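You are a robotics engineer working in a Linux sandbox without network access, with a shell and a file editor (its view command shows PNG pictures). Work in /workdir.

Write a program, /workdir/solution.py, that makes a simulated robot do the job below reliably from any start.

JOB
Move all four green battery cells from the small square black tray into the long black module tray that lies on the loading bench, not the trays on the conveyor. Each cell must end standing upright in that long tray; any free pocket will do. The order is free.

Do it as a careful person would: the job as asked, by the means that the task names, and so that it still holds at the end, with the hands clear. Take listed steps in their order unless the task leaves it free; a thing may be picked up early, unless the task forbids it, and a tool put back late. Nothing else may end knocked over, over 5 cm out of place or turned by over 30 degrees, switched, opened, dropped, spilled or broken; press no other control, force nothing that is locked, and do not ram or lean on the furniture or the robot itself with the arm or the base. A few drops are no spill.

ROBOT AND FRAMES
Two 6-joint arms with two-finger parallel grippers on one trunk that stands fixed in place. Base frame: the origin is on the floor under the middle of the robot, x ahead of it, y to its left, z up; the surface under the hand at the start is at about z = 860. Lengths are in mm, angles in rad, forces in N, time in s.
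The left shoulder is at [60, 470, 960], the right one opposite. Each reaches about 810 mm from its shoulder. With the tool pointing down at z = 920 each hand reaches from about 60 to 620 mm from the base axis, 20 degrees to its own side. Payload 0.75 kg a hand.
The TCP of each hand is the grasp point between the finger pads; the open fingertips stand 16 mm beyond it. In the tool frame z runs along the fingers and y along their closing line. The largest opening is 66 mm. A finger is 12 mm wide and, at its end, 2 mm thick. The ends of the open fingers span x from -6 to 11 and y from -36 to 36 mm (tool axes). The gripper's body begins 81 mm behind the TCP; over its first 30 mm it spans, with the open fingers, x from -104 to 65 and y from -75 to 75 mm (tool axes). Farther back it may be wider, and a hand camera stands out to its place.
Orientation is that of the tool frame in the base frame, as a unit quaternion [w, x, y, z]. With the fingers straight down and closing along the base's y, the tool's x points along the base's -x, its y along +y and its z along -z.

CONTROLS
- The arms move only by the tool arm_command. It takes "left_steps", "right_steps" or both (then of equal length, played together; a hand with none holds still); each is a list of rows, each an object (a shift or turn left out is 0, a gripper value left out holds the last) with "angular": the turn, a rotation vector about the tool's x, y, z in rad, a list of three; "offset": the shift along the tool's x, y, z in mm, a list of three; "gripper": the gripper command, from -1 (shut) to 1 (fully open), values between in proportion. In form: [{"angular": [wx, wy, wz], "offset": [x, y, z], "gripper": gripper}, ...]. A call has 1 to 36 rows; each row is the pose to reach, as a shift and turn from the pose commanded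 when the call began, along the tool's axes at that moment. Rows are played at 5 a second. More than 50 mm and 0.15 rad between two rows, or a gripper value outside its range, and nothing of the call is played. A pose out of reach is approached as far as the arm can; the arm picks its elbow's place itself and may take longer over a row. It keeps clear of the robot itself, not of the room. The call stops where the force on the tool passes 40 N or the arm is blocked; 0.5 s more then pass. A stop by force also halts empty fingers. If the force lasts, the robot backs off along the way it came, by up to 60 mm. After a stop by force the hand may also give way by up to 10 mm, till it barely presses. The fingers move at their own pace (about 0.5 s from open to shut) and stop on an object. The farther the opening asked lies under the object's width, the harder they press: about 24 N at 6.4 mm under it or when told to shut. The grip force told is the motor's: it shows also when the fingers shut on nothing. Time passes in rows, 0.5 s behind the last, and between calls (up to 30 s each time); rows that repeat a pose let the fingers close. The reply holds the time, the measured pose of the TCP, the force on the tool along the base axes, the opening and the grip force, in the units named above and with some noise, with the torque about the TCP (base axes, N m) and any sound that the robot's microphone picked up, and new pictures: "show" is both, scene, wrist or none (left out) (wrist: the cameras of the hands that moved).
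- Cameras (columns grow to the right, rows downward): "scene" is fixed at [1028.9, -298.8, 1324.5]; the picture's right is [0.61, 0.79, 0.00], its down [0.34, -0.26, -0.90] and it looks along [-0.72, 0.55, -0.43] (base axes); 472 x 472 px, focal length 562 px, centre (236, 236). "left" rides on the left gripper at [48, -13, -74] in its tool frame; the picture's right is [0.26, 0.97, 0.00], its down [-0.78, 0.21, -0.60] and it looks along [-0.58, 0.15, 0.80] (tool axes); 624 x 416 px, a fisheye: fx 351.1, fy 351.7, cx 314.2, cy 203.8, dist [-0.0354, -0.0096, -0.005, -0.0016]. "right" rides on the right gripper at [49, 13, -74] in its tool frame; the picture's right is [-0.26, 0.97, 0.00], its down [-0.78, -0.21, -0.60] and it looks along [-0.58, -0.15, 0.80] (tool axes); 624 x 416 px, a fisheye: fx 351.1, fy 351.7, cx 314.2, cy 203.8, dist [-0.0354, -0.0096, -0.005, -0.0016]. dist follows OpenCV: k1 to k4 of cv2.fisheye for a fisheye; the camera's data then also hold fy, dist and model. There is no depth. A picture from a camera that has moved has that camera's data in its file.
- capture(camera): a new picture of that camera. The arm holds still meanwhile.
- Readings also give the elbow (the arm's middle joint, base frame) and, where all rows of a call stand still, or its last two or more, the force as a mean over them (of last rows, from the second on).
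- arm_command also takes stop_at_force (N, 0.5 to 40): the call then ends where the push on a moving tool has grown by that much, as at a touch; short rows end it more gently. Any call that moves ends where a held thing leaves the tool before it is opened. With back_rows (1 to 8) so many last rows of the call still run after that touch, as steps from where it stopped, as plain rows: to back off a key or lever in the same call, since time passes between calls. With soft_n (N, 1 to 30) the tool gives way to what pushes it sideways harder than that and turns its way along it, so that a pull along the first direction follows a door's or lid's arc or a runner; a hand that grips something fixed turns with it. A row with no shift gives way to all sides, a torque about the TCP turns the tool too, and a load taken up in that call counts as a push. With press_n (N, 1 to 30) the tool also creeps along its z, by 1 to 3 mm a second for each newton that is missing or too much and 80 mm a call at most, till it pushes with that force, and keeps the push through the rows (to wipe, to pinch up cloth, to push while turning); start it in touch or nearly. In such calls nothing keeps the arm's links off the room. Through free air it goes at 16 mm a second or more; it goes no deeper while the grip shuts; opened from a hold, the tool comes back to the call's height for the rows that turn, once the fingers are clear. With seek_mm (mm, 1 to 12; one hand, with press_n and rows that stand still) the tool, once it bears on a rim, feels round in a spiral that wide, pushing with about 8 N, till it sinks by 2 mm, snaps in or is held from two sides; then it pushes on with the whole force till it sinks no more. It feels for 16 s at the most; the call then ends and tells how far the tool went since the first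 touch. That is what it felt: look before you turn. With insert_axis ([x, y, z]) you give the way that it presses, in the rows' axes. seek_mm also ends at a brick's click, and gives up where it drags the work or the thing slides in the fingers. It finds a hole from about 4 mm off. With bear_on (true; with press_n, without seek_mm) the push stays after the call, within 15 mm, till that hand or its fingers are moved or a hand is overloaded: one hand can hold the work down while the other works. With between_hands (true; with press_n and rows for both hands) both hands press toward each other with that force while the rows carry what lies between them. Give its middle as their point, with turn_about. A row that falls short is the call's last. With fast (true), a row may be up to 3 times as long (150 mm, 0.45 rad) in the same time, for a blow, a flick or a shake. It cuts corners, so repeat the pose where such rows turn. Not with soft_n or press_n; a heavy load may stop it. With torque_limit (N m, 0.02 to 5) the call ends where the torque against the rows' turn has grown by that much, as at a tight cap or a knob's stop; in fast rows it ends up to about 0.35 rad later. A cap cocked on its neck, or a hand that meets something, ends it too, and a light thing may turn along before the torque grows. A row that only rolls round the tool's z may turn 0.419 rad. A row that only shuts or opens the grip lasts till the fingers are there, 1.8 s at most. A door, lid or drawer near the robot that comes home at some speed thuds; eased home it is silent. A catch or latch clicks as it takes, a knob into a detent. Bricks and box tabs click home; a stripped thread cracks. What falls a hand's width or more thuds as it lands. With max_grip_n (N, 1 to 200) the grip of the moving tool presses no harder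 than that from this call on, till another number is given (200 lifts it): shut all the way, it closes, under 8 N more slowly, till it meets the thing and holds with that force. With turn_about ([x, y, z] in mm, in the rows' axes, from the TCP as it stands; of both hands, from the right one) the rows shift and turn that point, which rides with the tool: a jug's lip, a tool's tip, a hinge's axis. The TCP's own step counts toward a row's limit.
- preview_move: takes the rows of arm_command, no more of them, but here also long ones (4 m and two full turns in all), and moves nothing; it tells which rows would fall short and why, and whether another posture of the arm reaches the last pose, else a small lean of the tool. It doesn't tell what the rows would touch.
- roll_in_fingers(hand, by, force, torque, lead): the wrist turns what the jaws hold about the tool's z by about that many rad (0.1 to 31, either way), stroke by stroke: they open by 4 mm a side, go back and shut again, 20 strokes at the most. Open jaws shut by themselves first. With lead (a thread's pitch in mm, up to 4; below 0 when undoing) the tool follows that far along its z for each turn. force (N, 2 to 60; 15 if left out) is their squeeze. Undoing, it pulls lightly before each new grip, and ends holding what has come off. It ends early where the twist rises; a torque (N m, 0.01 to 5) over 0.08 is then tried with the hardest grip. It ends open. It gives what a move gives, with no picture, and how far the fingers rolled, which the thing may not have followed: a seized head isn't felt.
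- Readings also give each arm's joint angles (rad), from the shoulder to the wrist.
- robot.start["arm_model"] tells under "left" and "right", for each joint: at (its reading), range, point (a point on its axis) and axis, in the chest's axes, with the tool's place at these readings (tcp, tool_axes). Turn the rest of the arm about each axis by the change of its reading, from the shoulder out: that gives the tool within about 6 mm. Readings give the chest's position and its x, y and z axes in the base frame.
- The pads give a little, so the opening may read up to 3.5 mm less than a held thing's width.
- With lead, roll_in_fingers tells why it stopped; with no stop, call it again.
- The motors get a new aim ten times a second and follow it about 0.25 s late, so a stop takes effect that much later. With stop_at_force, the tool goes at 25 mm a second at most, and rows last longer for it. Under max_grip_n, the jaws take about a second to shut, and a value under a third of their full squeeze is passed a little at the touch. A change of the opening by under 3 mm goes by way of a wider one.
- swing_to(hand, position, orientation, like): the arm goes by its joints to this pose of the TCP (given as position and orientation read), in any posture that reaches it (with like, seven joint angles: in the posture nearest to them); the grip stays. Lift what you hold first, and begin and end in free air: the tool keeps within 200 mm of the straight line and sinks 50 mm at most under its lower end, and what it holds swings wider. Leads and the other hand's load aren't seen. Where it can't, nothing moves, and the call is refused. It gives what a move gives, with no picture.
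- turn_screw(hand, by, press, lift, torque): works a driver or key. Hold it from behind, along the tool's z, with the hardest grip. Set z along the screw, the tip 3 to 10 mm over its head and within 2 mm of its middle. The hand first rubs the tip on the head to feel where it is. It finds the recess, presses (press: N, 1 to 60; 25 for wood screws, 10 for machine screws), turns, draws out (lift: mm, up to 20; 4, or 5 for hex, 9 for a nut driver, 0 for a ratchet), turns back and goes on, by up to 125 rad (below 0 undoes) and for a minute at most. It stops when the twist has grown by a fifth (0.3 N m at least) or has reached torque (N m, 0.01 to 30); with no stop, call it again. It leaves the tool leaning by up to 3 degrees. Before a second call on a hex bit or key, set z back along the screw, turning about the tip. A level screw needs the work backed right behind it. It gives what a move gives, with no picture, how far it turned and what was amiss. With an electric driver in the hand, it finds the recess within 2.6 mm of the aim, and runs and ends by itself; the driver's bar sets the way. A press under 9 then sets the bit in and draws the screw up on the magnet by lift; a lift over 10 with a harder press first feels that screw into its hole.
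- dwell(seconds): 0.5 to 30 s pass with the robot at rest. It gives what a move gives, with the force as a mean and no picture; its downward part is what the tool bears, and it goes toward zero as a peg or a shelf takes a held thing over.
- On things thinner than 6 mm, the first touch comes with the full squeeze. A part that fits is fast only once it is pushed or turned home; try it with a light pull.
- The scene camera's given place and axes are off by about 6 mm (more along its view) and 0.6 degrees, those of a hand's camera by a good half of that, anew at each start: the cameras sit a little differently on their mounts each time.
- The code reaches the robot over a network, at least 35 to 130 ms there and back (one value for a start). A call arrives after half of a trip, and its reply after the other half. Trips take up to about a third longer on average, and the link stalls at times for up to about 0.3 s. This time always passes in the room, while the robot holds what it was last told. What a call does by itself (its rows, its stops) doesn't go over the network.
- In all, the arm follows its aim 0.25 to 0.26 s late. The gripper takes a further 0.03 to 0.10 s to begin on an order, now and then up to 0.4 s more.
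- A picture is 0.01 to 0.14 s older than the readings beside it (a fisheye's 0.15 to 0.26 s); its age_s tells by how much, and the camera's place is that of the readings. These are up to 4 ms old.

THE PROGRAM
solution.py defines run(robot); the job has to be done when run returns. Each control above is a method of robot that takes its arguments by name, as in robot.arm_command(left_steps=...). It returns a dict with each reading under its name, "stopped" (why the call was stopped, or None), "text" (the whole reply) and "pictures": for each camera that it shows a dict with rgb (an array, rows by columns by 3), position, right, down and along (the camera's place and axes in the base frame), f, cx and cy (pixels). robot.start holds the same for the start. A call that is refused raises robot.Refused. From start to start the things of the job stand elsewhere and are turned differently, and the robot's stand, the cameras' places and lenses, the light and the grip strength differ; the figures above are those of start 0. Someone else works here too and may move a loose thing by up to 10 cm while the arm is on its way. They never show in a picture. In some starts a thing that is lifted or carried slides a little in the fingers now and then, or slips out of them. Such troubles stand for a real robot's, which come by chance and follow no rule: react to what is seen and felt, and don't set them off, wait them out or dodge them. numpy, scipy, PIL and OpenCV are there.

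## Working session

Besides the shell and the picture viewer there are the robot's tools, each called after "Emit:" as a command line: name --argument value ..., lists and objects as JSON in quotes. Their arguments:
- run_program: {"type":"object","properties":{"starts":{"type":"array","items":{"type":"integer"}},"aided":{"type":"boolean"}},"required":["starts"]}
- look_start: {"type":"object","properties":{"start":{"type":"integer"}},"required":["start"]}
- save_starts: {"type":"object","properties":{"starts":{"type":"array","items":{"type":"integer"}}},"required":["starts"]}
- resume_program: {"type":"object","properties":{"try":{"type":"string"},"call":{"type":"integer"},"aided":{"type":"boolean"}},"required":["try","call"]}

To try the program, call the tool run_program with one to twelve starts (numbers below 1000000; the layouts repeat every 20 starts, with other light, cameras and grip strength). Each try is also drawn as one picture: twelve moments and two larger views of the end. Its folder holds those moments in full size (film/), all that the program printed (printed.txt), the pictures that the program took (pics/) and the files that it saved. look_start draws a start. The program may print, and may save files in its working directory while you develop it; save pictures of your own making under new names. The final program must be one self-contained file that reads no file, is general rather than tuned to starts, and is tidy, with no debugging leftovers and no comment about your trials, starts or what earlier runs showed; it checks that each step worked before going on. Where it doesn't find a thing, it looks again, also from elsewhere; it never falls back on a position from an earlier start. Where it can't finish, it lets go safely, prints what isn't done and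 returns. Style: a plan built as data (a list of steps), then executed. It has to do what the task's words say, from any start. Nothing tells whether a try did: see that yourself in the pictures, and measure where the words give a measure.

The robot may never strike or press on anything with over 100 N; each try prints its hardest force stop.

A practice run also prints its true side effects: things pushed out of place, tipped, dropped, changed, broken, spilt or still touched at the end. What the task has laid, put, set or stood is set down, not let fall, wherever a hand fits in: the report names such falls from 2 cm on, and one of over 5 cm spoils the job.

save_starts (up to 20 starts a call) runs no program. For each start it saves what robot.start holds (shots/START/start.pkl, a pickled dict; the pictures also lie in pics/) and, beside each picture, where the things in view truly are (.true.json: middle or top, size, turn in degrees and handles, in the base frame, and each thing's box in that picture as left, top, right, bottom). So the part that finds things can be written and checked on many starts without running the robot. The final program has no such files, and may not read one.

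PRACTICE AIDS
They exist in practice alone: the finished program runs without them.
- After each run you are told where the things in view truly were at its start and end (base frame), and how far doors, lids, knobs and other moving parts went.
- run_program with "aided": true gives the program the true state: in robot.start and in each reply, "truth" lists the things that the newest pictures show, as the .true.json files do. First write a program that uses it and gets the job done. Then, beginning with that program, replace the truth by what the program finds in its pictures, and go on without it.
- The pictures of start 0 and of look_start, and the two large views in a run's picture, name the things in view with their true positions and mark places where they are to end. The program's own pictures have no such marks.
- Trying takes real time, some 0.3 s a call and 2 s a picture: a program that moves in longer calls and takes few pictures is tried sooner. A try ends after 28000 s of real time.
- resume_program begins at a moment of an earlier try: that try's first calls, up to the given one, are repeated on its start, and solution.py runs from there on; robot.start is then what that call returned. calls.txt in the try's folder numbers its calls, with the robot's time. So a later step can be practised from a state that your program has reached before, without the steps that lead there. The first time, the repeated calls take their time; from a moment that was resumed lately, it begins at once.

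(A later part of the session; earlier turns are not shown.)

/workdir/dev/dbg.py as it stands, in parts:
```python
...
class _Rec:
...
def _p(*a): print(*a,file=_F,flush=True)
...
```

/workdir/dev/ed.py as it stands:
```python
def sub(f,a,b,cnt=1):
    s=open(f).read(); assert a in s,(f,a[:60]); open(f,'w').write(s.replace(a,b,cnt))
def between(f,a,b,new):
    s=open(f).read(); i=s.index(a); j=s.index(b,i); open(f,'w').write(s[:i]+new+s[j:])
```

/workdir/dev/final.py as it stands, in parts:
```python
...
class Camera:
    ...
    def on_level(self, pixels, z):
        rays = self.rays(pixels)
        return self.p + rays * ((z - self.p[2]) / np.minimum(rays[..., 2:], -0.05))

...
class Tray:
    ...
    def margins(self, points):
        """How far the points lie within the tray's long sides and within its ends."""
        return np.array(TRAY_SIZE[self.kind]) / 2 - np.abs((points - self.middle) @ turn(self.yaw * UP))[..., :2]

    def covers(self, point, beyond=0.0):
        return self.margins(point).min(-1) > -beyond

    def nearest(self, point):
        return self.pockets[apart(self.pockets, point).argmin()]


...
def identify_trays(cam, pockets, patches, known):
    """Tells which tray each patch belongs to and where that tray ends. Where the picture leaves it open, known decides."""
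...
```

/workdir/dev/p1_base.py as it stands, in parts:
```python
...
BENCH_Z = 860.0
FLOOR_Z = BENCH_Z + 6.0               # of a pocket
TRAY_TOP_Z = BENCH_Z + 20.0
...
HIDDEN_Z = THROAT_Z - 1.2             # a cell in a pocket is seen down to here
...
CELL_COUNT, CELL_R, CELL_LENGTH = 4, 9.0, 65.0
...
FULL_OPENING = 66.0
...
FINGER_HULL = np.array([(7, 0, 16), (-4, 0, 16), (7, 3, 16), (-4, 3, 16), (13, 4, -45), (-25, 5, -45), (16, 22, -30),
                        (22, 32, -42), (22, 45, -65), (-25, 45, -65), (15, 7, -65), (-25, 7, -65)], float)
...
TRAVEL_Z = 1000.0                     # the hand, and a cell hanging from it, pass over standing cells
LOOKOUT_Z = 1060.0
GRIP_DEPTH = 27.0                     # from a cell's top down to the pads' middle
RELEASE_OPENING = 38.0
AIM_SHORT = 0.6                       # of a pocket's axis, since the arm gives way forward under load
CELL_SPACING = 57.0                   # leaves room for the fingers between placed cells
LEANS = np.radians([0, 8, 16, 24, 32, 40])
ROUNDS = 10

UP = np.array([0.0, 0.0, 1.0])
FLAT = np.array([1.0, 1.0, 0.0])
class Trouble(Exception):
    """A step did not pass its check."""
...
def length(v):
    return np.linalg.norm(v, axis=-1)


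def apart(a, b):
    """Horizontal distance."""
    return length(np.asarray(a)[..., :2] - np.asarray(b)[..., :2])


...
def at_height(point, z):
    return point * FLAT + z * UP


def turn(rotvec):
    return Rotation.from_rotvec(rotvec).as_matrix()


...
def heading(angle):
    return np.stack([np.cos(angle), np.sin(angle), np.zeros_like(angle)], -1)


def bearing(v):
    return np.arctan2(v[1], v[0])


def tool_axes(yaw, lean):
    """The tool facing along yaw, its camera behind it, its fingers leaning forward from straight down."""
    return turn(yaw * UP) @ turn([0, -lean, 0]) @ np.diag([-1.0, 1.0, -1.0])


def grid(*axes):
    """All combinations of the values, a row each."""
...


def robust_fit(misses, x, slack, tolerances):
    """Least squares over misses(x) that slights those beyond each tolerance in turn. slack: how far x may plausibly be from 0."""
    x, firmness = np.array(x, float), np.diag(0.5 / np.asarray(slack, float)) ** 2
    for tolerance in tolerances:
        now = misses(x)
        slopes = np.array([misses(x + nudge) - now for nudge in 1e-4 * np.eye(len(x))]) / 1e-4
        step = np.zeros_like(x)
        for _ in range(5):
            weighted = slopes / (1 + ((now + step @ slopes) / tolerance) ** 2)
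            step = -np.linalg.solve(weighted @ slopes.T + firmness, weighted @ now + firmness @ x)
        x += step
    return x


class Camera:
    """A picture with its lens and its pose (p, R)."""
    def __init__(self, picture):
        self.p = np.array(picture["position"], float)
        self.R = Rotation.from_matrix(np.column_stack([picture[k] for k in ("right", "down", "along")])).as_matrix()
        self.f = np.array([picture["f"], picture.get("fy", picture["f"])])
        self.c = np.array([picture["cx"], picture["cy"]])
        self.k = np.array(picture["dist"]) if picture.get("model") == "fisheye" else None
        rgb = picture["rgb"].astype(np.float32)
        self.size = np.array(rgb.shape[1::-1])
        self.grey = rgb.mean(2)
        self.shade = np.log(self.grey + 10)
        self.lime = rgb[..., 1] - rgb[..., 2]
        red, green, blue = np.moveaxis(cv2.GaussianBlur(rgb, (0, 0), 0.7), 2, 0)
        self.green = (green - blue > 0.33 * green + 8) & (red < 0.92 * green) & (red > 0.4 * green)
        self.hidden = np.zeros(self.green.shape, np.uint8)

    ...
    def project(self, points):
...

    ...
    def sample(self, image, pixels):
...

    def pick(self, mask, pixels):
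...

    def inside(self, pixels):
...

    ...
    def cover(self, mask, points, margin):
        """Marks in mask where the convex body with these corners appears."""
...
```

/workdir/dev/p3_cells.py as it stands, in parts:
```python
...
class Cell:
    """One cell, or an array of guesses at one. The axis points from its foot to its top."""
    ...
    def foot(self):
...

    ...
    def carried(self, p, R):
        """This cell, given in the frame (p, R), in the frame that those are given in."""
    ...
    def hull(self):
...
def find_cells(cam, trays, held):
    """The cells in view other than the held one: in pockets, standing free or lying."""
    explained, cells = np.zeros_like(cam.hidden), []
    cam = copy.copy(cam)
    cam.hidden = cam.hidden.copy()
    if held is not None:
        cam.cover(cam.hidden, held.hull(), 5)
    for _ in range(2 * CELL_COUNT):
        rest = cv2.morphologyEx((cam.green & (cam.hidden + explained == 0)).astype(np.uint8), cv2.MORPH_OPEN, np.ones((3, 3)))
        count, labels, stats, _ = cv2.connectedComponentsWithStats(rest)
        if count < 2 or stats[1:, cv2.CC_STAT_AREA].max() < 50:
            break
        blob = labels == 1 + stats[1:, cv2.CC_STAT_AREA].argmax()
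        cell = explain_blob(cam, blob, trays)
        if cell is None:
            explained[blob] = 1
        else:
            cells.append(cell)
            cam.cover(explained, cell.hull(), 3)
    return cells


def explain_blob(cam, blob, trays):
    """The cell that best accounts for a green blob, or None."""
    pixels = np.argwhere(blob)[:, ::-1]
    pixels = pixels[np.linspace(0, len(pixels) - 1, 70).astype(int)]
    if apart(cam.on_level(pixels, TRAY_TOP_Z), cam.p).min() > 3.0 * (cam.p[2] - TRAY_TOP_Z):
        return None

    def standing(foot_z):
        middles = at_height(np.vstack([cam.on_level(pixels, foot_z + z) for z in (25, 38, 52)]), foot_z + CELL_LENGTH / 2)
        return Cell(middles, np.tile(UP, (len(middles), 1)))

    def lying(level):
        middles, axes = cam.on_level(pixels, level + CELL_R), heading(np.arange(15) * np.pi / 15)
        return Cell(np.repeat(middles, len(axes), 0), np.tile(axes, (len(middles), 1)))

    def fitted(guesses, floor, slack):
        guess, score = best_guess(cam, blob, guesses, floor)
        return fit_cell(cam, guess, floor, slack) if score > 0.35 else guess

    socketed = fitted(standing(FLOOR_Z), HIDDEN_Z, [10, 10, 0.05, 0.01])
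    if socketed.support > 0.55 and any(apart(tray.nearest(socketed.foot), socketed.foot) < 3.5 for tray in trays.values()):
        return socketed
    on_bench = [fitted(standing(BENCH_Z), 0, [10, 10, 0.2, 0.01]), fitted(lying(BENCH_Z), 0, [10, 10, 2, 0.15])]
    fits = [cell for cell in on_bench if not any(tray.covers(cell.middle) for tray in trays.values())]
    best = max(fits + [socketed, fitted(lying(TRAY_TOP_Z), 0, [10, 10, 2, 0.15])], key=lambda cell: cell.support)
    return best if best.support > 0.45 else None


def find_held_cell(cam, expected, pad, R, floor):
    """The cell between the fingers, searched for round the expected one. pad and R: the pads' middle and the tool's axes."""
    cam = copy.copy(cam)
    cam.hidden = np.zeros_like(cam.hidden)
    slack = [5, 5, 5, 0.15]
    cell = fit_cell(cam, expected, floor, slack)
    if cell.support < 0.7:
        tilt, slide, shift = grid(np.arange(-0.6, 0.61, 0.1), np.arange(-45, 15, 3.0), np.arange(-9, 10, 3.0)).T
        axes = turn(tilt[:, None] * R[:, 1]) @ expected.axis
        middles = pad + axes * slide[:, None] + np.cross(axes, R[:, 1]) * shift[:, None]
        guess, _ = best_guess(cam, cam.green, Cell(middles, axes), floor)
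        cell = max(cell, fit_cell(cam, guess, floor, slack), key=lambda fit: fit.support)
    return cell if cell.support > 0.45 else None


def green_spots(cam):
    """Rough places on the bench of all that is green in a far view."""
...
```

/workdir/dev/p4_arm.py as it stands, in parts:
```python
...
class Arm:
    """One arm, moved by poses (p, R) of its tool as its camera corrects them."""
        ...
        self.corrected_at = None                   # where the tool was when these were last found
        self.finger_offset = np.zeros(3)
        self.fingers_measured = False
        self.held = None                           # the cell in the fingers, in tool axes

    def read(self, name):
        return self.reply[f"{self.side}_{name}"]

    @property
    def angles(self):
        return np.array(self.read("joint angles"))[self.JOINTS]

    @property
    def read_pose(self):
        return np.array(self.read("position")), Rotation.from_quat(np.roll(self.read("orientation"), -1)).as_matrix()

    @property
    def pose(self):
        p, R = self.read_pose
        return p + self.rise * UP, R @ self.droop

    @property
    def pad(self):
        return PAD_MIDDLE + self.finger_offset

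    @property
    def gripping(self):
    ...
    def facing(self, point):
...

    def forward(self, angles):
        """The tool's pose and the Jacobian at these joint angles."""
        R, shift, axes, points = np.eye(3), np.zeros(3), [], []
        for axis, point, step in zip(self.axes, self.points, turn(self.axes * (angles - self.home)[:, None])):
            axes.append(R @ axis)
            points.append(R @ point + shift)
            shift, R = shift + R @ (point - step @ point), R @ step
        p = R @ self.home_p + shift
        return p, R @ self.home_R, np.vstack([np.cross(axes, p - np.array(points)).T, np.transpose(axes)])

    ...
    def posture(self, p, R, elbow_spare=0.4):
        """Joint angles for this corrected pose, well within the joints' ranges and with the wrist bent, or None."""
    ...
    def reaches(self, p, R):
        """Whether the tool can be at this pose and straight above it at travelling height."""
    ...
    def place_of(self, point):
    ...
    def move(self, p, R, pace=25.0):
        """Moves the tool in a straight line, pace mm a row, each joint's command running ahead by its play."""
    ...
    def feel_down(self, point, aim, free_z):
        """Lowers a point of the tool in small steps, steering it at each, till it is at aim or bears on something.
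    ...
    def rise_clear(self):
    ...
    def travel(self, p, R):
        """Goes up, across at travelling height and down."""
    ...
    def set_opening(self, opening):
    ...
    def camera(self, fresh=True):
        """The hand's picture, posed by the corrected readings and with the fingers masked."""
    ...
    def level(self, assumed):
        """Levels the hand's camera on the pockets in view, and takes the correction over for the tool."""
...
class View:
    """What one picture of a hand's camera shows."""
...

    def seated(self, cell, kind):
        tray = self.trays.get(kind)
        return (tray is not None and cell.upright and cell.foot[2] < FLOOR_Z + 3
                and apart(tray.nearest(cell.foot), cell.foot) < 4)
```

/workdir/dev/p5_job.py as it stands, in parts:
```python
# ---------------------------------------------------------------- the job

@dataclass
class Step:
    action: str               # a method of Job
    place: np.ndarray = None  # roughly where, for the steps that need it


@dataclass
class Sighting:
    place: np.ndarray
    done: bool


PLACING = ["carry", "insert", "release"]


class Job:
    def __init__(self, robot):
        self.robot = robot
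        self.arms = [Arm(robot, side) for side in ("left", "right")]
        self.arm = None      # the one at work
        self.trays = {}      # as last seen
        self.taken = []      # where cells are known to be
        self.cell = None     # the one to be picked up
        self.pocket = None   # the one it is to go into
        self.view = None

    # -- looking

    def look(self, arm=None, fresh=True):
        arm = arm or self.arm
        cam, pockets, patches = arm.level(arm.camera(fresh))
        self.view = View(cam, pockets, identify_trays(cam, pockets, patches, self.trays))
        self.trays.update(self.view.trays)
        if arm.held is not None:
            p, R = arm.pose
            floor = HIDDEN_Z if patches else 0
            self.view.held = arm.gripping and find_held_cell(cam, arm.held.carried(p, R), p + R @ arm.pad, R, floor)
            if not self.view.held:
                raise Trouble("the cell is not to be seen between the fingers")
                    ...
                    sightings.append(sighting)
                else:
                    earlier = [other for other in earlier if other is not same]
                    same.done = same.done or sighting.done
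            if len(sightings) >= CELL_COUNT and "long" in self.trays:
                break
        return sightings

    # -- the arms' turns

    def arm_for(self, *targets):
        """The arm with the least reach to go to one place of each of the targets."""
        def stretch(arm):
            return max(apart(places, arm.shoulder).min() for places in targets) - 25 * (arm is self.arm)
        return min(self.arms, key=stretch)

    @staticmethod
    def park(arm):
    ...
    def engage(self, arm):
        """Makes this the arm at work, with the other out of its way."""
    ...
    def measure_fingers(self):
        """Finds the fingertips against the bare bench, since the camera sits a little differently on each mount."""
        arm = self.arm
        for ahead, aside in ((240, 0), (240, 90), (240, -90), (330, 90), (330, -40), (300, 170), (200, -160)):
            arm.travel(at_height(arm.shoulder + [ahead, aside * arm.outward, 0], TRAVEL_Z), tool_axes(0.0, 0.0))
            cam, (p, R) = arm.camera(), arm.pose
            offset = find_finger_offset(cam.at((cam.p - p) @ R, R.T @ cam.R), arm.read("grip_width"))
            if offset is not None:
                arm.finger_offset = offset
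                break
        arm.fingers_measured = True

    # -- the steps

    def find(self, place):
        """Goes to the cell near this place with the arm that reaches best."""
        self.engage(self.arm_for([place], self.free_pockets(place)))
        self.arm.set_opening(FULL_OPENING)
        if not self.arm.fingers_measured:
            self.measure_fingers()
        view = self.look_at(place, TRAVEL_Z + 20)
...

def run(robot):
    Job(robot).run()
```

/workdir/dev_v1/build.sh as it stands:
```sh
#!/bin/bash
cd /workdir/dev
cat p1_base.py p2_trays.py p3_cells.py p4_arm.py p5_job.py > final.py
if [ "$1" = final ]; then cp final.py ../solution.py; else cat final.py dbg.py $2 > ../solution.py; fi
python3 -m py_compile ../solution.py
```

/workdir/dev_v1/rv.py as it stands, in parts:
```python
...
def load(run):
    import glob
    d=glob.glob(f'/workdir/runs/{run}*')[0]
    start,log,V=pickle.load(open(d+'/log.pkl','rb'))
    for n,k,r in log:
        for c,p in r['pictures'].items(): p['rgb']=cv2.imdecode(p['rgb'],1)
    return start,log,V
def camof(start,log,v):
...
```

View /workdir/pics/rv.png

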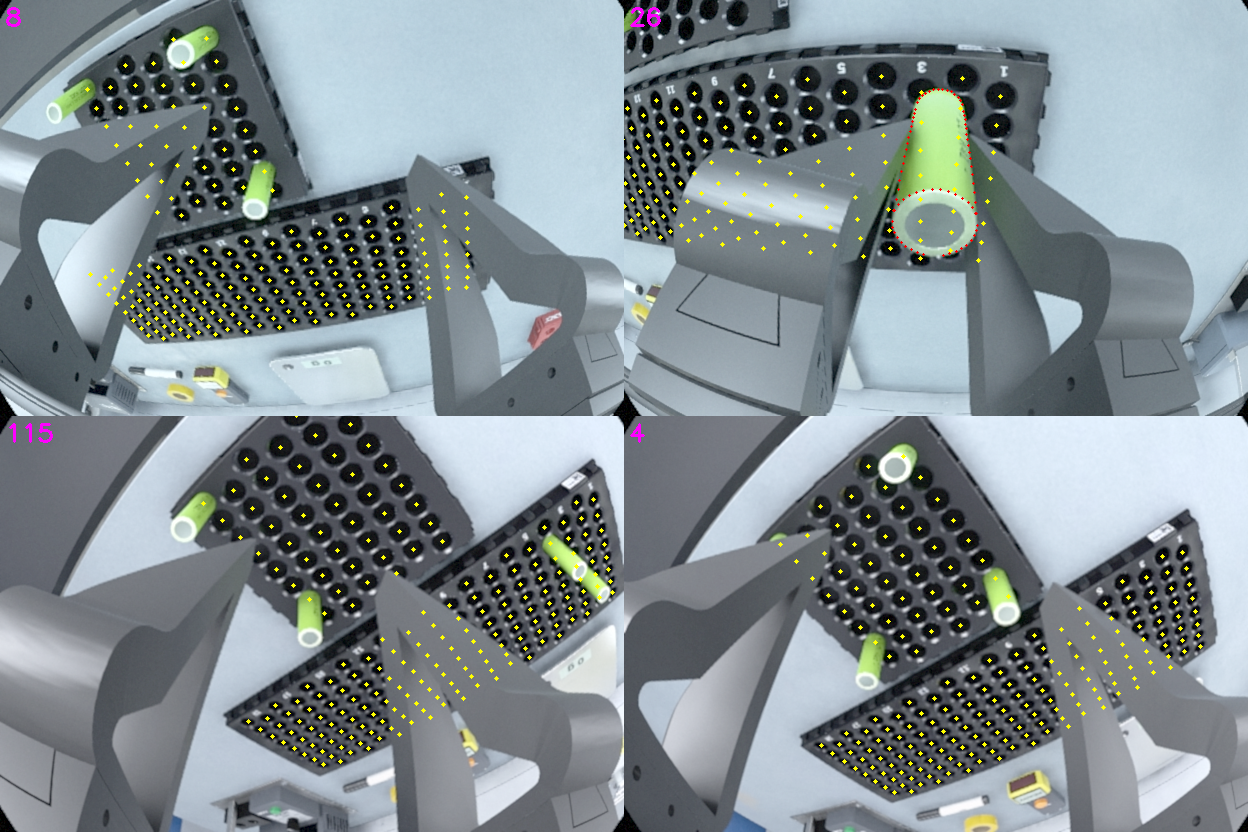

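```bash
cd /workdir/dev; python3 - <<'E'
from ed import *
s=open('p5_job.py').read()
new='''# ---------------------------------------------------------------- the job

@dataclass
class Step:
    action: str               # a method of Job
    place: np.ndarray = None  # roughly where, for the steps that need it


@dataclass
class Sighting:
    place: np.ndarray
    upright: bool
    done: bool


PICKING = [Step("grasp"), Step("lift")]
PLACING = [Step("carry"), Step("insert"), Step("release")]


class Job:
    def __init__(self, robot):
        self.robot = robot
        self.arms = [Arm(robot, side) for side in ("left", "right")]
        self.arm = None     # the one at work
        self.view = None    # its latest
        self.trays = {}     # as last seen
        self.taken = []     # where cells have been seen since the last survey, or a pocket would not do
        self.hints = []     # where a cell has left the fingers
        self.cell = None    # the one to be picked up
        self.pocket = None  # the one it is to go into
        self.setbacks = 0   # since it was gripped

    # -- looking

    def look(self, arm=None, fresh=True):
        arm = arm or self.arm
        cam, pockets, patches = arm.level(arm.camera(fresh))
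        self.view = View(cam, pockets, identify_trays(cam, pockets, patches, self.trays))
        self.trays.update(self.view.trays)
        if arm.held is not None:
            if not arm.gripping:
                raise Trouble("the cell has left the fingers")
            p, R = arm.pose
            expected = arm.held.carried(p, R)
            self.view.held = find_held_cell(cam, expected, p + R @ arm.pad, R, HIDDEN_Z if patches else 0)
            arm.held = self.view.held.carried(-p @ R, R.T)
        return self.view

    def see_held(self):
        held = self.look().held
        if not held.support:
            raise Trouble("the cell is not to be made out between the fingers")
        return held

    def look_at(self, place, z):
        """Looks from the height z, with the place in a part of the picture that the fingers and their load leave free."""
        arm = self.arm
        yaw = arm.facing(place)
        slant, aside = (0.4, 0.0) if arm.held is None else (0.2, 30 * arm.outward)
        for lean in LEANS:
            back = (z + 75 - TRAY_TOP_Z) * np.tan(slant + 0.65 * lean) - 50
            p, R = at_height(place, z) + turn(yaw * UP) @ [-back, aside, 0], tool_axes(yaw, lean)
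            if arm.posture(p, R) is not None:
                arm.travel(p, R)
                return self.look()
        raise Trouble(f"the {arm.side} arm cannot look at {place.round()}")

    def lookouts(self, sightings):
        """Places worth a look, the likeliest first."""
        def unexplained(place, within):
            return all(apart(place, sighting.place) > within for sighting in sightings)

        spots = green_spots(Camera(self.robot.capture(camera="scene")["pictures"]["scene"]))
        yield from self.hints[-1:]
        for spot in spots:
            if unexplained(spot, 60):
                yield np.mean([other for other in spots if apart(other, spot) < 200], 0)
        yield from (place for place in spots + thinned(self.taken + self.hints, 40) if unexplained(place, 45))
        if "square" in self.trays:
            yield self.trays["square"].middle
        middle = self.trays["long"].middle[1] if "long" in self.trays else 0
        for y in (100, 300, 480, -100, -300, -480):
            for x in (330, 500, 650):
                yield np.array([x, middle + y, TRAY_TOP_Z])

    def survey(self):
        """Looks round till the long tray and all the cells are found."""
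        sightings = []
        for place in self.lookouts(sightings):
            self.engage(self.arm_for([place]))
            try:
                view = self.look_at(place, LOOKOUT_Z)
            except Trouble as trouble:
                print(trouble)
                continue
            earlier = list(sightings)
            for cell in view.cells:
                sighting = Sighting(cell.middle, cell.upright, view.seated(cell))
                same = min(earlier, key=lambda other: apart(other.place, cell.middle), default=None)
                if same is None or apart(same.place, cell.middle) > 35:
                    sightings.append(sighting)
                else:
                    earlier = [other for other in earlier if other is not same]
                    same.done = same.done or sighting.done
            if len(sightings) >= CELL_COUNT and "long" in self.trays:
                break
        return sightings

'''
i=s.index("    # -- the arms' turns"); open('p5_job.py','w').write(new+s[i:])

between('p5_job.py','    # -- the steps','def run(robot):','''    # -- picking up

    def find(self, place):
        """Goes to the cell near this place with the arm that reaches best."""
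        self.engage(self.arm_for([place], self.free_pockets(LEANS[-1], place)))
        self.arm.set_opening(FULL_OPENING)
        if not self.arm.fingers_measured:
            self.measure_fingers()
        view = self.look_at(place, TRAVEL_Z + 20)
        waiting = [cell for cell in view.cells if not view.seated(cell)]
        if not waiting:
            raise Trouble(f"no cell to be moved is near {place.round()}")
        self.cell = min(waiting, key=lambda cell: apart(cell.middle, place))

    def grip_axes(self, point):
        """The tool's axes for gripping a standing cell, leaning as little as the reach to it and to the long tray allows."""
        arm = self.arm
        for lean in LEANS:
            R = tool_axes(arm.facing(point), lean)
            pockets = at_height(self.free_pockets(lean, point)[:3], point[2])
            if arm.reaches(point - R @ arm.pad, R) and all(arm.reaches(p, tool_axes(arm.facing(p), lean)) for p in pockets):
                return R
        raise Trouble(f"the {arm.side} arm cannot reach the cell at {point.round()}")

    def see_cell(self):
        """Finds the cell anew. Gives the point where it is to be gripped."""
        cell = min(self.look().cells, key=lambda cell: apart(cell.middle, self.cell.middle), default=None)
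        if cell is None or apart(cell.middle, self.cell.middle) > 20 or abs(cell.axis @ self.cell.axis) < 0.9:
            raise Trouble("the cell is no longer where it was")
        self.cell = Cell(cell.middle, cell.axis * np.sign(cell.axis @ self.cell.axis))
        return self.cell.grip_point

    def grasp(self):
        """Comes down round the cell in stages, finding it anew at each, and shuts the fingers."""
        arm = self.arm
        if not self.cell.upright:
            raise Trouble("the cell is lying")
        R = self.grip_axes(self.cell.grip_point)
        arm.travel(self.cell.grip_point + 55 * UP - R @ arm.pad, R)
        for height in (12, 0, 0, 0, None):
            point = self.see_cell()
            miss = arm.place_of(arm.pad) - point
            if length(miss * FLAT) < (1.5 if height is not None else 3) and abs(miss[2]) < 4:
                break
            if height is None:
                raise Trouble("the fingers do not settle round the cell")
            arm.move(point + height * UP - R @ arm.pad, R, pace=8)
        self.shut()

    def shut(self):
        arm = self.arm
        arm.set_opening(0)
        if not arm.gripping:
            raise Trouble("the fingers did not close on the cell")
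        p, R = arm.pose
        arm.held, self.setbacks = self.cell.carried(-p @ R, R.T), 0
        self.taken = [place for place in self.taken if apart(place, self.cell.middle) > 35]

    def lift(self):
        arm = self.arm
        p, R = arm.pose
        if arm.place_of(arm.held.foot)[2] < TRAY_TOP_Z + 5:
            arm.move(p + 25 * UP, R, pace=4)
        arm.rise_clear()
        if self.see_held().foot[2] < TRAY_TOP_Z + 30:
            raise Trouble("the cell did not come up")

    # -- putting down

    def free_pockets(self, lean, leaving=None):
        """The long tray's pockets that leave the fingers room, nearest first. leaving: a cell that is not in the way.

        The camera needs other pockets to go by: on both sides and, unless it leans to look ahead, before them."""
        tray = self.trays["long"]
        pockets = tray.pockets[(tray.margins(tray.pockets) > [45 if lean < 0.2 else 25, 70]).all(1)]
        for place in self.taken:
            if leaving is None or apart(place, leaving) > 35:
                pockets = pockets[apart(pockets, place) > CELL_SPACING]
        if not len(pockets):
            raise Trouble("the long tray has no room")
        return pockets[np.argsort(apart(pockets, self.arm.shoulder))]

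    def pose_over(self, place, z, swivel=0.0):
        """The tool's pose that has the held cell upright over the place, its foot at the height z."""
        arm = self.arm
        R = tool_axes(arm.facing(place) + swivel, arm.held_lean)
        R = turn(np.cross(R @ arm.held.axis, UP)) @ R
        return at_height(place, z) - R @ arm.held.foot, R

    def first_in_reach(self, pockets):
        return next((p for p in pockets[:5] if self.arm.posture(*self.pose_over(p, TRAY_TOP_Z + 35)) is not None), None)

    def carry(self):
        """Takes the cell over a pocket that is seen to be free."""
        arm = self.arm
        if not -0.35 < arm.held_lean < LEANS[-1] + 0.05:
            raise Trouble("the cell sits crosswise in the fingers")
        for _ in range(3):
            wanted = self.first_in_reach(self.free_pockets(arm.held_lean))
            if wanted is None:
                break
            view = self.look_at(wanted, TRAVEL_Z + 10)
            self.taken += [cell.middle for cell in view.cells]
            pockets = self.free_pockets(arm.held_lean)
            if "long" in view.trays:
                empty = cKDTree(view.pockets).query(pockets)[0] < 2
                self.pocket = self.first_in_reach(pockets[empty & (apart(pockets, wanted) < 70)])
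                if self.pocket is not None:
                    arm.travel(*self.pose_over(self.pocket, TRAY_TOP_Z + 35))
                    return
        raise Trouble("no free pocket of the long tray is in sight and reach")

    def see_pocket(self):
        """Finds the pocket and the held cell anew. Gives the height of the cell's foot."""
        held, tray = self.see_held(), self.view.trays.get("long")
        if tray is None or apart(tray.nearest(self.pocket), self.pocket) > 7:
            raise Trouble("the pocket is no longer where it was")
        self.pocket = tray.nearest(self.pocket)
        return held.foot[2]

    def insert(self):
        """Lowers the cell to the pocket's floor; where it misses the mouth, it starts over."""
        arm = self.arm
        z = self.see_pocket()
        if any(apart(cell.middle, self.pocket) < CELL_SPACING - 15 for cell in self.view.cells):
            raise Trouble("another cell is too near the pocket")
        for _ in range(8):
            if z > TRAY_TOP_Z - 5:
                arm.move(*self.pose_over(self.pocket, TRAY_TOP_Z + 13), pace=5)
                self.see_pocket()
            aim = at_height(self.pocket, FLOOR_Z) - AIM_SHORT * heading(arm.facing(self.pocket))
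            arm.feel_down(arm.held.foot, aim, TRAY_TOP_Z + 1)
            z = self.see_pocket()
            if z < FLOOR_Z + 2:
                return
        raise Trouble("the cell does not go into the pocket")

    def release(self):
        """Lets go, rises and sees that the cell stands in its pocket."""
        pocket, self.pocket, self.arm.held = self.pocket, None, None
        self.taken.append(pocket)
        self.arm.set_opening(RELEASE_OPENING)
        view = self.look_at(pocket, TRAVEL_Z + 10)
        if not any(view.seated(cell) and apart(cell.foot, pocket) < 15 for cell in view.cells):
            raise Trouble("the cell is not seen standing in its pocket")

    def stand(self):
        """Stands the held cell on a bare part of the bench, from where it can be gripped anew."""
        arm = self.arm
        swivel = -1.1 * arm.outward if arm.held_lean > 0.6 else 0.0  # keeps the wrist bent
        for spot in arm.side_spots(BENCH_Z):
            if arm.posture(*self.pose_over(spot, BENCH_Z, swivel)) is None:
                continue
            under_hand = spot + grid(np.arange(-140, 50, 5.0), np.arange(-50, 51, 5.0), [0]) @ turn((arm.facing(spot) + swivel) * UP).T
            if (not any(tray.covers(under_hand, 25).any() for tray in self.trays.values())
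                    and self.look_at(under_hand.mean(0), LOOKOUT_Z).bare(under_hand)):
                break
        else:
            raise Trouble("no bare part of the bench is in reach")
        arm.travel(*self.pose_over(spot, BENCH_Z + 50, swivel))
        self.look()
        arm.move(*self.pose_over(spot, BENCH_Z + 22, swivel), pace=5)
        arm.feel_down(arm.held.foot, at_height(arm.place_of(arm.held.foot), BENCH_Z - 15), BENCH_Z + 9)
        arm.held = None
        self.hints.append(spot)
        arm.set_opening(FULL_OPENING)
        arm.rise_clear()

    # -- planning and running

    def plan(self):
        """The steps that are left, and how many cells stand in the long tray."""
        arm = self.arm
        if arm is not None and arm.held is not None:
            return [Step("lift")] + PLACING if self.setbacks < 3 else [Step("stand")], None
        sightings = self.survey()
        self.taken = [sighting.place for sighting in sightings]
        waiting = [sighting for sighting in sightings if not sighting.done and "long" in self.trays]
        waiting.sort(key=lambda sighting: (not sighting.upright, -self.arm.outward * sighting.place[1]))
        steps = [step for sighting in waiting for step in [Step("find", sighting.place)] + PICKING + PLACING]
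        return steps, sum(sighting.done for sighting in sightings)

    def execute(self, steps):
        for step in steps:
            getattr(self, step.action)(*([] if step.place is None else [step.place]))

    def recover(self):
        """After a trouble: a pocket that was tried is left alone, and an empty hand opens and rises."""
        arm, self.setbacks = self.arm, self.setbacks + 1
        if self.pocket is not None:
            self.taken.append(self.pocket)
            self.pocket = None
        if arm is not None and (arm.held is None or not arm.gripping):
            if arm.held is not None:
                self.hints.append(arm.pose[0])
            arm.held = None
            arm.set_opening(max(arm.read("grip_width"), RELEASE_OPENING))
            arm.rise_clear()

    def run(self):
        for arm in self.arms:
            self.look(arm, fresh=False)
        placed = None
        for _ in range(ROUNDS):
            try:
                self.recover()
                steps, placed = self.plan()
                if not steps:
                    break
                self.execute(steps)
            except (Trouble, self.robot.Refused) as trouble:
                print(f"Trying again: {trouble}")
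        for arm in self.arms:
            try:
                self.park(arm)
            except Trouble as trouble:
                print(trouble)
        print("placed", placed)


''')
between('p5_job.py','        for ahead, aside in ((240, 0)','            cam, (p, R) = arm.camera(), arm.pose','''        for spot in arm.side_spots(TRAVEL_Z):
            arm.travel(spot, tool_axes(0.0, 0.0))
''')
sub('p4_arm.py','''    def forward(self''','''    @property
    def held_lean(self):
        """How far the tool leans when the held cell is upright."""
        return np.arctan2(-self.held.axis[0], -self.held.axis[2])

    def side_spots(self, z):
        """Places before the arm's own shoulder, away from the middle of the bench."""
        steps = (260, 0), (260, 90), (260, -90), (350, 90), (350, -40), (300, 170), (220, -160)
        return [at_height(self.shoulder + [ahead, aside * self.outward, 0], z) for ahead, aside in steps]

    def forward(self''')
between('p4_arm.py','    def seated(','\0' if False else '                and apart(tray.nearest','''    def seated(self, cell):
        """Whether the cell stands in a pocket of the long tray."""
        tray = self.trays.get("long")
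        return (tray is not None and cell.upright and abs(cell.foot[2] - FLOOR_Z) < 3
''')
s=open('p4_arm.py').read().rstrip('\n')+'''

    def bare(self, points):
        """Whether these points of the bench are mostly in view and show nothing but its even colour."""
        cam, load = self.cam, np.zeros_like(self.cam.hidden)
        if self.held is not None:
            cam.cover(load, self.held.hull(), 8)
        pixels = cam.project(points)
        pixels = pixels[cam.inside(pixels) & ~cam.pick(cv2.dilate(cam.hidden, np.ones((15, 15))) + load, pixels)]
        relief = cv2.morphologyEx(cv2.GaussianBlur(cam.shade, (0, 0), 1.5), cv2.MORPH_GRADIENT, np.ones((7, 7)))
        return len(pixels) > 0.4 * len(points) and (cam.sample(relief, pixels) > 0.15).mean() < 0.02


'''
open('p4_arm.py','w').write(s)
sub('p3_cells.py','''    @property
    def upright(self):''','''    @property
    def grip_point(self):
        return self.top - self.axis * GRIP_DEPTH

    @property
    def upright(self):''')
sub('p3_cells.py','return cell if cell.support > 0.45 else None\n\n\ndef green_spots','return cell if cell.support > 0.45 else Cell(expected.middle, expected.axis)\n\n\ndef green_spots')
sub('p3_cells.py','''searched for round the expected one. pad and R: the pads' middle and the tool's axes."""''','''searched for round the expected one; failing that, the expected one, without support.

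    pad and R are the pads' middle and the tool's axes."""''')
sub('p1_base.py','def robust_fit(','''def thinned(places, spacing):
    """The places without those that lie within spacing of an earlier one."""
    kept = []
    for place in places:
        if all(apart(place, other) > spacing for other in kept):
            kept.append(place)
    return kept


def robust_fit(''')
sub('p1_base.py','ROUNDS = 10','ROUNDS = 14')
E
./build.sh dbg
cat > replay.py <<'E'
# replay find_cells over logged views; list all that are not seated cells
exec(open('/workdir/dev/rv.py').read().split("if __name__")[0])
import glob,multiprocessing as mp
def viewcam(start,log,v):
    cam,rgb,r=camof(start,log,v); (p,R),fo,side=v[4],v[5],v[1]
    for s in (-1,1): cam.cover(cam.hidden,p+((FINGER_HULL+[0,r[side+'_grip_width']/2,0])*[1,s,1]+fo)@R.T,2 if fo.any() else 8)
    return cam,rgb,{k:Tray(k,*t) for k,t in v[6].items()},(Cell(*v[7]) if v[7] else None)
def one(d):
    start,log,V=load(d.split('/')[-1]+'/'); out=[]; n=0
    for v in V:
        if v[4][0][2]<985 or v[0]==0: continue
        cam,rgb,trays,held=viewcam(start,log,v)
        for c in find_cells(cam,trays,held):
            if c.upright and abs(c.foot[2]-FLOOR_Z)<3 and any(apart(t.nearest(c.foot),c.foot)<4 for t in trays.values()): n+=1
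            else: out.append('%s #%d %s %.2f/%.2f d%.0f %s'%(d[-11:],v[0],c.middle.round(),c.axis[2],c.support,apart(c.middle,cam.p),list(trays)))
    return n,out
if __name__=='__main__':
    ds=[d for a in sys.argv[1:] for d in sorted(glob.glob('/workdir/runs/'+a+'*'))]
    R=mp.Pool(2).map(one,ds,1)
    print('seated',sum(r[0] for r in R),'other',sum(len(r[1]) for r in R))
    for r in R:
        for l in r[1]: print(l)
E
export OMP_NUM_THREADS=1 OPENBLAS_NUM_THREADS=1; time python3 replay.py 008 009 > rep0.txt; head -70 rep0.txt
```

```text
multiprocessing.pool.RemoteTraceback: 
"""
Traceback (most recent call last):
  File "/workdir/dev/replay.py", line 9, in one
    start,log,V=load(d.split('/')[-1]+'/'); out=[]; n=0
                ~~~~^^^^^^^^^^^^^^^^^^^^^^
  File "<string>", line 7, in load
FileNotFoundError: [Errno 2] No such file or directory: '/workdir/runs/008_start10/film/log.pkl'
"""

The above exception was the direct cause of the following exception:

Traceback (most recent call last):
  File "/workdir/dev/replay.py", line 19, in <module>
    R=mp.Pool(2).map(one,ds,1)
FileNotFoundError: [Errno 2] No such file or directory: '/workdir/runs/008_start10/film/log.pkl'

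real	0m0.570s
user	0m0.480s
sys	0m0.094s
```

```bash
cd /workdir/dev; python3 - <<'E'
from ed import *
sub('rv.py',"d=glob.glob(f'/workdir/runs/{run}*')[0]","d=sorted(glob.glob(f'/workdir/runs/{run}*'),key=len)[0]")
sub('replay.py',"load(d.split('/')[-1]+'/')","load(d.split('/')[-1])")
E
export OMP_NUM_THREADS=1 OPENBLAS_NUM_THREADS=1; time python3 replay.py 008 009 > rep0.txt; head -60 rep0.txt
```

```text
seated 1167 other 97
008_start10 #24 [364. 101. 898.] 1.00/0.79 d217 ['long']
008_start10 #178 [354. 106. 898.] 1.00/0.87 d234 ['long']
008_start11 #188 [361.  67. 898.] 1.00/0.70 d160 ['long']
008_start11 #261 [367.  66. 899.] 1.00/0.78 d156 ['long']
008_start12 #62 [405.  71. 898.] 1.00/0.85 d162 ['long']
008_start12 #90 [405.  70. 898.] 1.00/0.87 d161 ['long']
008_start12 #111 [402.  59. 893.] 1.00/0.70 d171 ['long']
008_start13 #95 [361.  17. 898.] 1.00/0.80 d192 ['long']
008_start13 #115 [361.  17. 899.] 1.00/0.85 d191 ['long']
008_start14 #78 [361.  89. 898.] 1.00/0.83 d187 ['long']
008_start14 #82 [360.  90. 898.] 1.00/0.78 d188 ['long']
008_start14 #105 [361.  88. 898.] 1.00/0.77 d190 ['long']
008_start14 #122 [361. 102. 898.] 1.00/0.69 d155 ['long']
008_start16 #163 [445.  -2. 898.] 1.00/0.77 d171 ['long']
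008_start17 #57 [328. -11. 899.] 1.00/0.81 d217 ['long']
008_start17 #60 [443. 188. 889.] -0.01/0.53 d288 ['square', 'long']
/008_start6 #24 [355. -28. 898.] 1.00/0.86 d182 ['long']
/008_start6 #49 [355. -29. 899.] 1.00/0.85 d207 ['long']
/008_start6 #63 [356. -26. 898.] 1.00/0.86 d212 ['long']
009_start10 #24 [364. 101. 898.] 1.00/0.75 d217 ['long']
009_start10 #101 [349.  88. 893.] 1.00/0.64 d252 ['long']
009_start16 #26 [456.  -4. 898.] 1.00/0.79 d213 ['long']
009_start18 #24 [405.  26. 898.] 1.00/0.82 d232 ['long']
009_start18 #48 [ 393. -103.  899.] 1.00/0.65 d177 ['long']
009_start18 #104 [ 504. -257.  898.] 1.00/0.78 d404 ['long']
009_start19 #46 [365. 135. 899.] 1.00/0.71 d167 ['long']
009_start19 #67 [354.  16. 899.] 1.00/0.80 d209 ['long']
009_start19 #74 [354.  15. 899.] 1.00/0.82 d211 ['long']
009_start20 #24 [386.  46. 899.] 1.00/0.67 d218 ['long']
009_start20 #115 [557. 303. 891.] -0.02/0.47 d336 ['long', 'square']
009_start21 #10 [244.  -0. 899.] 1.00/0.45 d237 ['long', 'square']
009_start21 #28 [362. -11. 898.] 1.00/0.74 d228 ['long']
009_start21 #67 [359. -17. 898.] 1.00/0.75 d226 ['long']
009_start21 #110 [358. -18. 898.] 1.00/0.83 d222 ['long']
009_start22 #8 [740.  27. 870.] -0.11/0.47 d604 ['long', 'square']
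009_start22 #26 [357. 119. 890.] -0.37/0.56 d274 ['long']
009_start22 #47 [360. 135. 898.] 1.00/0.81 d235 ['long']
009_start22 #61 [357. 144. 898.] 1.00/0.81 d217 ['long']
009_start22 #65 [357. 138. 898.] 1.00/0.87 d176 ['long']
009_start22 #144 [500. 409. 899.] 1.00/0.78 d158 ['long', 'square']
009_start23 #24 [364. -43. 898.] 1.00/0.86 d224 ['long']
009_start23 #31 [ 737. -137.  869.] -0.10/0.45 d377 ['long', 'square']
009_start23 #75 [ 723. -142.  870.] 0.06/0.45 d408 ['long', 'square']
009_start24 #74 [372. -83. 898.] 1.00/0.81 d234 ['long']
009_start25 #72 [353.  89. 899.] 1.00/0.71 d212 ['long']
/009_start9 #26 [423. -66. 898.] 1.00/0.82 d213 ['long']
/009_start9 #66 [419. -72. 898.] 1.00/0.86 d232 ['long']
/009_start9 #68 [419. -67. 898.] 1.00/0.86 d155 ['long']
/009_start9 #70 [418. -67. 898.] 1.00/0.88 d152 ['long']
/009_start9 #72 [418. -67. 898.] 1.00/0.88 d150 ['long']
/009_start9 #74 [418. -68. 898.] 1.00/0.85 d150 ['long']
/009_start9 #75 [419. -68. 898.] 1.00/0.83 d150 ['long']
/009_start9 #77 [418. -68. 898.] 1.00/0.88 d150 ['long']
/009_start9 #79 [419. -68. 898.] 1.00/0.87 d150 ['long']
/009_start9 #81 [418. -67. 898.] 1.00/0.88 d151 ['long']
/009_start9 #83 [418. -68. 898.] 1.00/0.86 d151 ['long']
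/009_start9 #84 [418. -68. 898.] 1.00/0.86 d150 ['long']
/009_start9 #86 [418. -68. 898.] 1.00/0.86 d151 ['long']
/009_start9 #88 [418. -68. 898.] 1.00/0.86 d150 ['long']
real	0m30.704s
user	0m51.904s
sys	0m3.824s
```

```bash
cd /workdir/dev; export OMP_NUM_THREADS=1 OPENBLAS_NUM_THREADS=1; cat > t13.py <<'E'
exec(open('/workdir/dev/replay.py').read().split("def one")[0])
for d in sorted(glob.glob('/workdir/runs/00[789]*')):
    start,log,V=load(d.split('/')[-1]); A=[];B=[]
    for v in V:
        cam,rgb,trays,held=viewcam(start,log,v)
        r,g,b=np.moveaxis(cv2.GaussianBlur(rgb.astype(np.float32),(0,0),0.7),2,0); sat=(g-b>0.33*g+8); h=(g-r)/np.maximum(g-b,1)
        m=np.zeros_like(cam.hidden)
        if held is not None: cam.cover(m,held.hull(),0); A.append(h[(m>0)&sat])
        if v[4][0][2]>985:
            P=cam.on_level(grid(np.arange(416),np.arange(624))[:,::-1],880).reshape(416,624,3)
            B.append(h[sat&(m==0)&(P[...,0]>715)&(P[...,0]<850)&(cam.hidden==0)&(h<0.25)])
        if len(A)>6: break
    A=np.concatenate(A);B=np.concatenate(B)
    print(d[-11:],np.percentile(A,[1,10,50,99]),len(B),np.percentile(B,[50,90]) if len(B) else '')
E
python3 t13.py 2>&1 | cut -c1-100
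```

```text
/007_start0 [0.45 0.47 0.51 0.69] 4484 [-0.1   0.01]
/007_start1 [0.46 0.48 0.5  0.75] 1891 [-0.03  0.01]
/007_start2 [0.53 0.55 0.59 0.82] 2330 [-0.    0.13]
/007_start3 [0.55 0.57 0.61 0.85] 1656 [-0.03  0.11]
/007_start4 [0.44 0.46 0.5  0.71] 3371 [-0.04  0.03]
/007_start5 [0.48 0.5  0.52 0.71] 5206 [-0.11  0.03]
008_start10 [0.48 0.5  0.51 0.7 ] 1003 [-0.08  0.06]
008_start11 [0.51 0.53 0.56 0.8 ] 1706 [-0.09  0.03]
008_start12 [0.43 0.44 0.48 0.72] 5024 [-0.18  0.  ]
008_start13 [0.49 0.5  0.53 0.73] 3111 [-0.13  0.04]
008_start14 [0.45 0.47 0.5  0.74] 2068 [-0.11  0.05]
008_start15 [0.24 0.3  0.35 0.51] 3676 [-0.14 -0.05]
008_start16 [0.49 0.5  0.52 0.66] 898 [-0.    0.03]
008_start17 [0.32 0.33 0.36 0.5 ] 3667 [-0.22 -0.03]
/008_start6 [0.4  0.42 0.46 0.63] 4678 [-0.18 -0.01]
/008_start7 [0.39 0.42 0.44 0.64] 1345 [0.03 0.06]
/008_start8 [0.44 0.46 0.49 0.64] 3263 [-0.02  0.01]
/008_start9 [0.53 0.54 0.58 0.79] 2303 [0.04 0.1 ]
009_start10 [0.48 0.5  0.54 0.73] 1794 [-0.06  0.06]
009_start11 [0.55 0.59 0.66 0.81] 2294 [-0.04  0.05]
009_start16 [0.49 0.52 0.57 0.72] 1413 [0.01 0.04]
009_start18 [0.49 0.5  0.57 0.75] 4183 [-0.08  0.04]
009_start19 [0.56 0.59 0.65 0.83] 2290 [0.  0.1]
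009_start20 [0.36 0.43 0.47 0.67] 2383 [-0.18 -0.01]
009_start21 [0.45 0.48 0.53 0.73] 4391 [-0.05  0.04]
009_start22 [0.54 0.56 0.59 0.84] 3511 [-0.    0.14]
009_start23 [0.62 0.67 0.72 0.94] 4042 [-0.    0.06]
009_start24 [0.48 0.5  0.55 0.76] 2023 [-0.16  0.04]
009_start25 [0.49 0.51 0.55 0.76] 2296 [-0.15  0.02]
/009_start9 [0.54 0.58 0.64 0.82] 3236 [0.04 0.1 ]
```

```bash
cd /workdir/dev; python3 - <<'E'
from ed import *
sub('p1_base.py','(red < 0.92 * green)','(green - red > 0.2 * (green - blue))')
sub('p3_cells.py','            cam.cover(explained, cell.hull(), 3)\n','            cam.cover(explained, cell.hull(), 3)\n            cam.cover(cam.hidden, cell.hull(), 1)\n')
sub('p3_cells.py','    return best if best.support > 0.45 else None\n\n\ndef find_held','    return best if best.support > (0.45 if best.upright else 0.57) else None\n\n\ndef find_held')
E
export OMP_NUM_THREADS=1 OPENBLAS_NUM_THREADS=1; python3 replay.py 008 009 > rep1.txt; head -1 rep1.txt; grep -v "89[89]\.\] 1.00" rep1.txt | head -20
cat > x_drop.py <<'E'

def run(robot):
    rec=_Rec(robot); rec.views=[]; j=rec.job=Job(rec)
    try:
        for a in j.arms: j.look(a,fresh=False)
        steps,_=j.plan()
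        j.execute(steps[:3]); j.stand(); print('stood',j.hints)
        j.look_at(j.hints[-1],LOOKOUT_Z); print([(c.middle,c.axis,c.support) for c in j.view.cells])
        j.find(j.hints[-1]); j.grasp(); j.lift()
        arm=j.arm; spot=arm.side_spots(0)[2]
        arm.travel(at_height(spot,925),tool_axes(0.0,0.6))
        arm.held=None; arm.set_opening(66); robot.dwell(seconds=3); arm.rise_clear()
        for k in range(2):
            j.look_at(spot,LOOKOUT_Z); print([(c.middle,c.axis,c.support) for c in j.view.cells]); robot.dwell(seconds=5)
        cell=min(j.view.cells,key=lambda c:apart(c.middle,spot))
        yaw=(bearing(cell.axis)+np.pi/2)%np.pi-np.pi/2
        for y,lean,back,z in ((yaw,0,0,950),(yaw,0,40,950),(yaw,0,90,950),(yaw,-0.5,-60,940),(yaw+np.pi*(-1 if yaw>0 else 1),0,60,950)):
            try:
                arm.travel(at_height(cell.middle,z)-back*heading(y),tool_axes(y,lean)); j.look(); print(len(rec.log),[(c.middle,c.axis,c.support) for c in j.view.cells])
            except Trouble as e: print(e)
    finally: _dump(rec)
E
python3 - <<'E'
from ed import *
s=open('dbg.py').read(); i=s.index('def run(robot):')
s=s[:i]+'''_T0=_t.time()
def _dump(rec):
    import cv2 as _c
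    log=[(n,k,{**r,'pictures':{c:{**p,'rgb':_c.imencode('.png',p['rgb'])[1]} for c,p in (r.get('pictures') or {}).items()}}) for n,k,r in rec.log]
    V=[(n,s,p,R,po,fo,{k:(t_.yaw,t_.pockets) for k,t_ in tr.items()},(h.middle,h.axis) if h else None) for n,s,p,R,po,fo,tr,h in rec.views]
    _pk.dump((rec.start,log,V),open('log.pkl','wb')); _p('real %.0f cpu %.0f'%(_t.time()-_T0,_t.process_time()))
def run(robot):
    rec=_Rec(robot); rec.views=[]
    try: rec.job=Job(rec); rec.job.run()
    finally: _dump(rec)
'''
open('dbg.py','w').write(s)
E
./build.sh dbg x_drop.py
```

```text
seated 1169 other 91
seated 1169 other 91
008_start12 #111 [402.  59. 893.] 1.00/0.70 d171 ['long']
009_start10 #101 [349.  88. 893.] 1.00/0.64 d252 ['long']
```

Emit:
run_program --starts '[0,3]'

```text
start 0: the program crashed; ended at 79 s after 51 calls; force stops 0; side effects: none; picture: runs/010_start0/film.png
truly, at the start (base frame, mm): green battery cell middle [400.0, 171.0, 898.0], turned 180.0 degrees; module tray top [548.0, 110.0, 866.0], turned 180.0 degrees; green battery cell middle [276.0, 171.0, 898.0], turned 180.0 degrees; green battery cell middle [389.0, 48.0, 898.0], turned -180.0 degrees; green battery cell middle [266.0, 48.0, 898.0], turned 180.0 degrees; spare tray middle [343.0, 110.0, 870.0], turned 180.0 degrees; module tray middle [548.0, 110.0, 870.0], turned 180.0 degrees; kitchen scale tare button middle [709.0, 205.0, 879.0], slid to -0.0 (shut 0.0, open 2.0)
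truly, at the end (base frame, mm): green battery cell middle [321.0, 472.0, 892.0], turned -137.0 degrees; module tray top [548.0, 110.0, 866.0], turned 180.0 degrees; green battery cell middle [275.0, 172.0, 898.0], turned -180.0 degrees; green battery cell middle [389.0, 50.0, 898.0], turned -179.0 degrees; green battery cell middle [266.0, 49.0, 898.0], turned -180.0 degrees; spare tray middle [343.0, 111.0, 870.0], turned -180.0 degrees; sponge middle [400.0, -870.0, 976.0]
truly, parts that move: kitchen scale tare button slides from 0 (shut) to 2 (open) mm: -0 at the start, -0 to -0 on the way, -0 at the end; charger start button slides from 0 (shut) to 4 (open) mm: -0 at the start, -0 to -0 on the way, -0 at the end; scan button slides from 0 (shut) to 4 (open) mm: -0 at the start, -0 to -0 on the way, -0 at the end
stood [array([320., 470., 860.])]
[(array([276.1, 164. , 898.5]), array([ 0., -0.,  1.]), np.float64(0.8064516129032258))]
Traceback (most recent call last):
  File "solution.py", line 1265, in run
    j.find(j.hints[-1]); j.grasp(); j.lift()
    ~~~~~~^^^^^^^^^^^^^
  File "solution.py", line 1221, in g
    try: r=f(self,*a,**k)
           ~^^^^^^^^^^^^^
  File "solution.py", line 995, in find
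    raise Trouble(f"no cell to be moved is near {place.round()}")
<run_path>.Trouble: no cell to be moved is near [320. 470. 860.]

start 3: the program crashed; ended at 78 s after 49 calls; force stops 0; side effects: none; picture: runs/010_start3/film.png
truly, at the start (base frame, mm): green battery cell middle [367.0, -33.0, 898.0], turned 180.0 degrees; module tray top [515.0, -94.0, 866.0], turned -180.0 degrees; green battery cell middle [243.0, -33.0, 898.0], turned 180.0 degrees; green battery cell middle [356.0, -155.0, 898.0], turned -180.0 degrees; green battery cell middle [233.0, -156.0, 898.0], turned 180.0 degrees; spare tray middle [310.0, -94.0, 870.0], turned 180.0 degrees; module tray middle [515.0, -94.0, 870.0], turned -180.0 degrees; kitchen scale tare button middle [709.0, 55.0, 879.0], slid to -0.0 (shut 0.0, open 2.0)
truly, at the end (base frame, mm): green battery cell middle [367.0, -33.0, 898.0], turned -180.0 degrees; module tray top [515.0, -94.0, 866.0], turned -180.0 degrees; green battery cell middle [243.0, -34.0, 898.0], turned -180.0 degrees; green battery cell middle [357.0, -156.0, 898.0], turned -179.0 degrees; green battery cell middle [321.0, -470.0, 892.0], turned 119.0 degrees; charger start button middle [655.0, -416.0, 904.0], slid to -0.0 (shut 0.0, open 4.0); spare tray middle [310.0, -95.0, 870.0], turned -180.0 degrees; charger mode switch middle [712.0, -429.0, 912.0], turned to 0.0 degrees (shut -60.0, open 60.0)
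truly, parts that move: kitchen scale tare button slides from 0 (shut) to 2 (open) mm: -0 at the start, -0 to -0 on the way, -0 at the end; charger start button slides from 0 (shut) to 4 (open) mm: -0 at the start, -0 to -0 on the way, -0 at the end; charger mode switch turns from -60 (shut) to 60 (open) degrees: 0 at the start, 0 to 0 on the way, 0 at the end; charger lid turns from 0 (shut) to 100 (open) degrees: 100 at the start, 100 to 100 on the way, 100 at the end; charger left contact pin slides from 0 (shut) to 4 (open) mm: -0 at the start, -0 to -0 on the way, -0 at the end; charger right contact pin slides from 0 (shut) to 4 (open) mm: -0 at the start, -0 to -0 on the way, -0 at the end
stood [array([ 320.1, -470. ,  860. ])]
[]
Traceback (most recent call last):
  File "solution.py", line 1265, in run
    j.find(j.hints[-1]); j.grasp(); j.lift()
    ~~~~~~^^^^^^^^^^^^^
  File "solution.py", line 1221, in g
    try: r=f(self,*a,**k)
           ~^^^^^^^^^^^^^
  File "solution.py", line 995, in find
    raise Trouble(f"no cell to be moved is near {place.round()}")
<run_path>.Trouble: no cell to be moved is near [ 320. -470.  860.]
```

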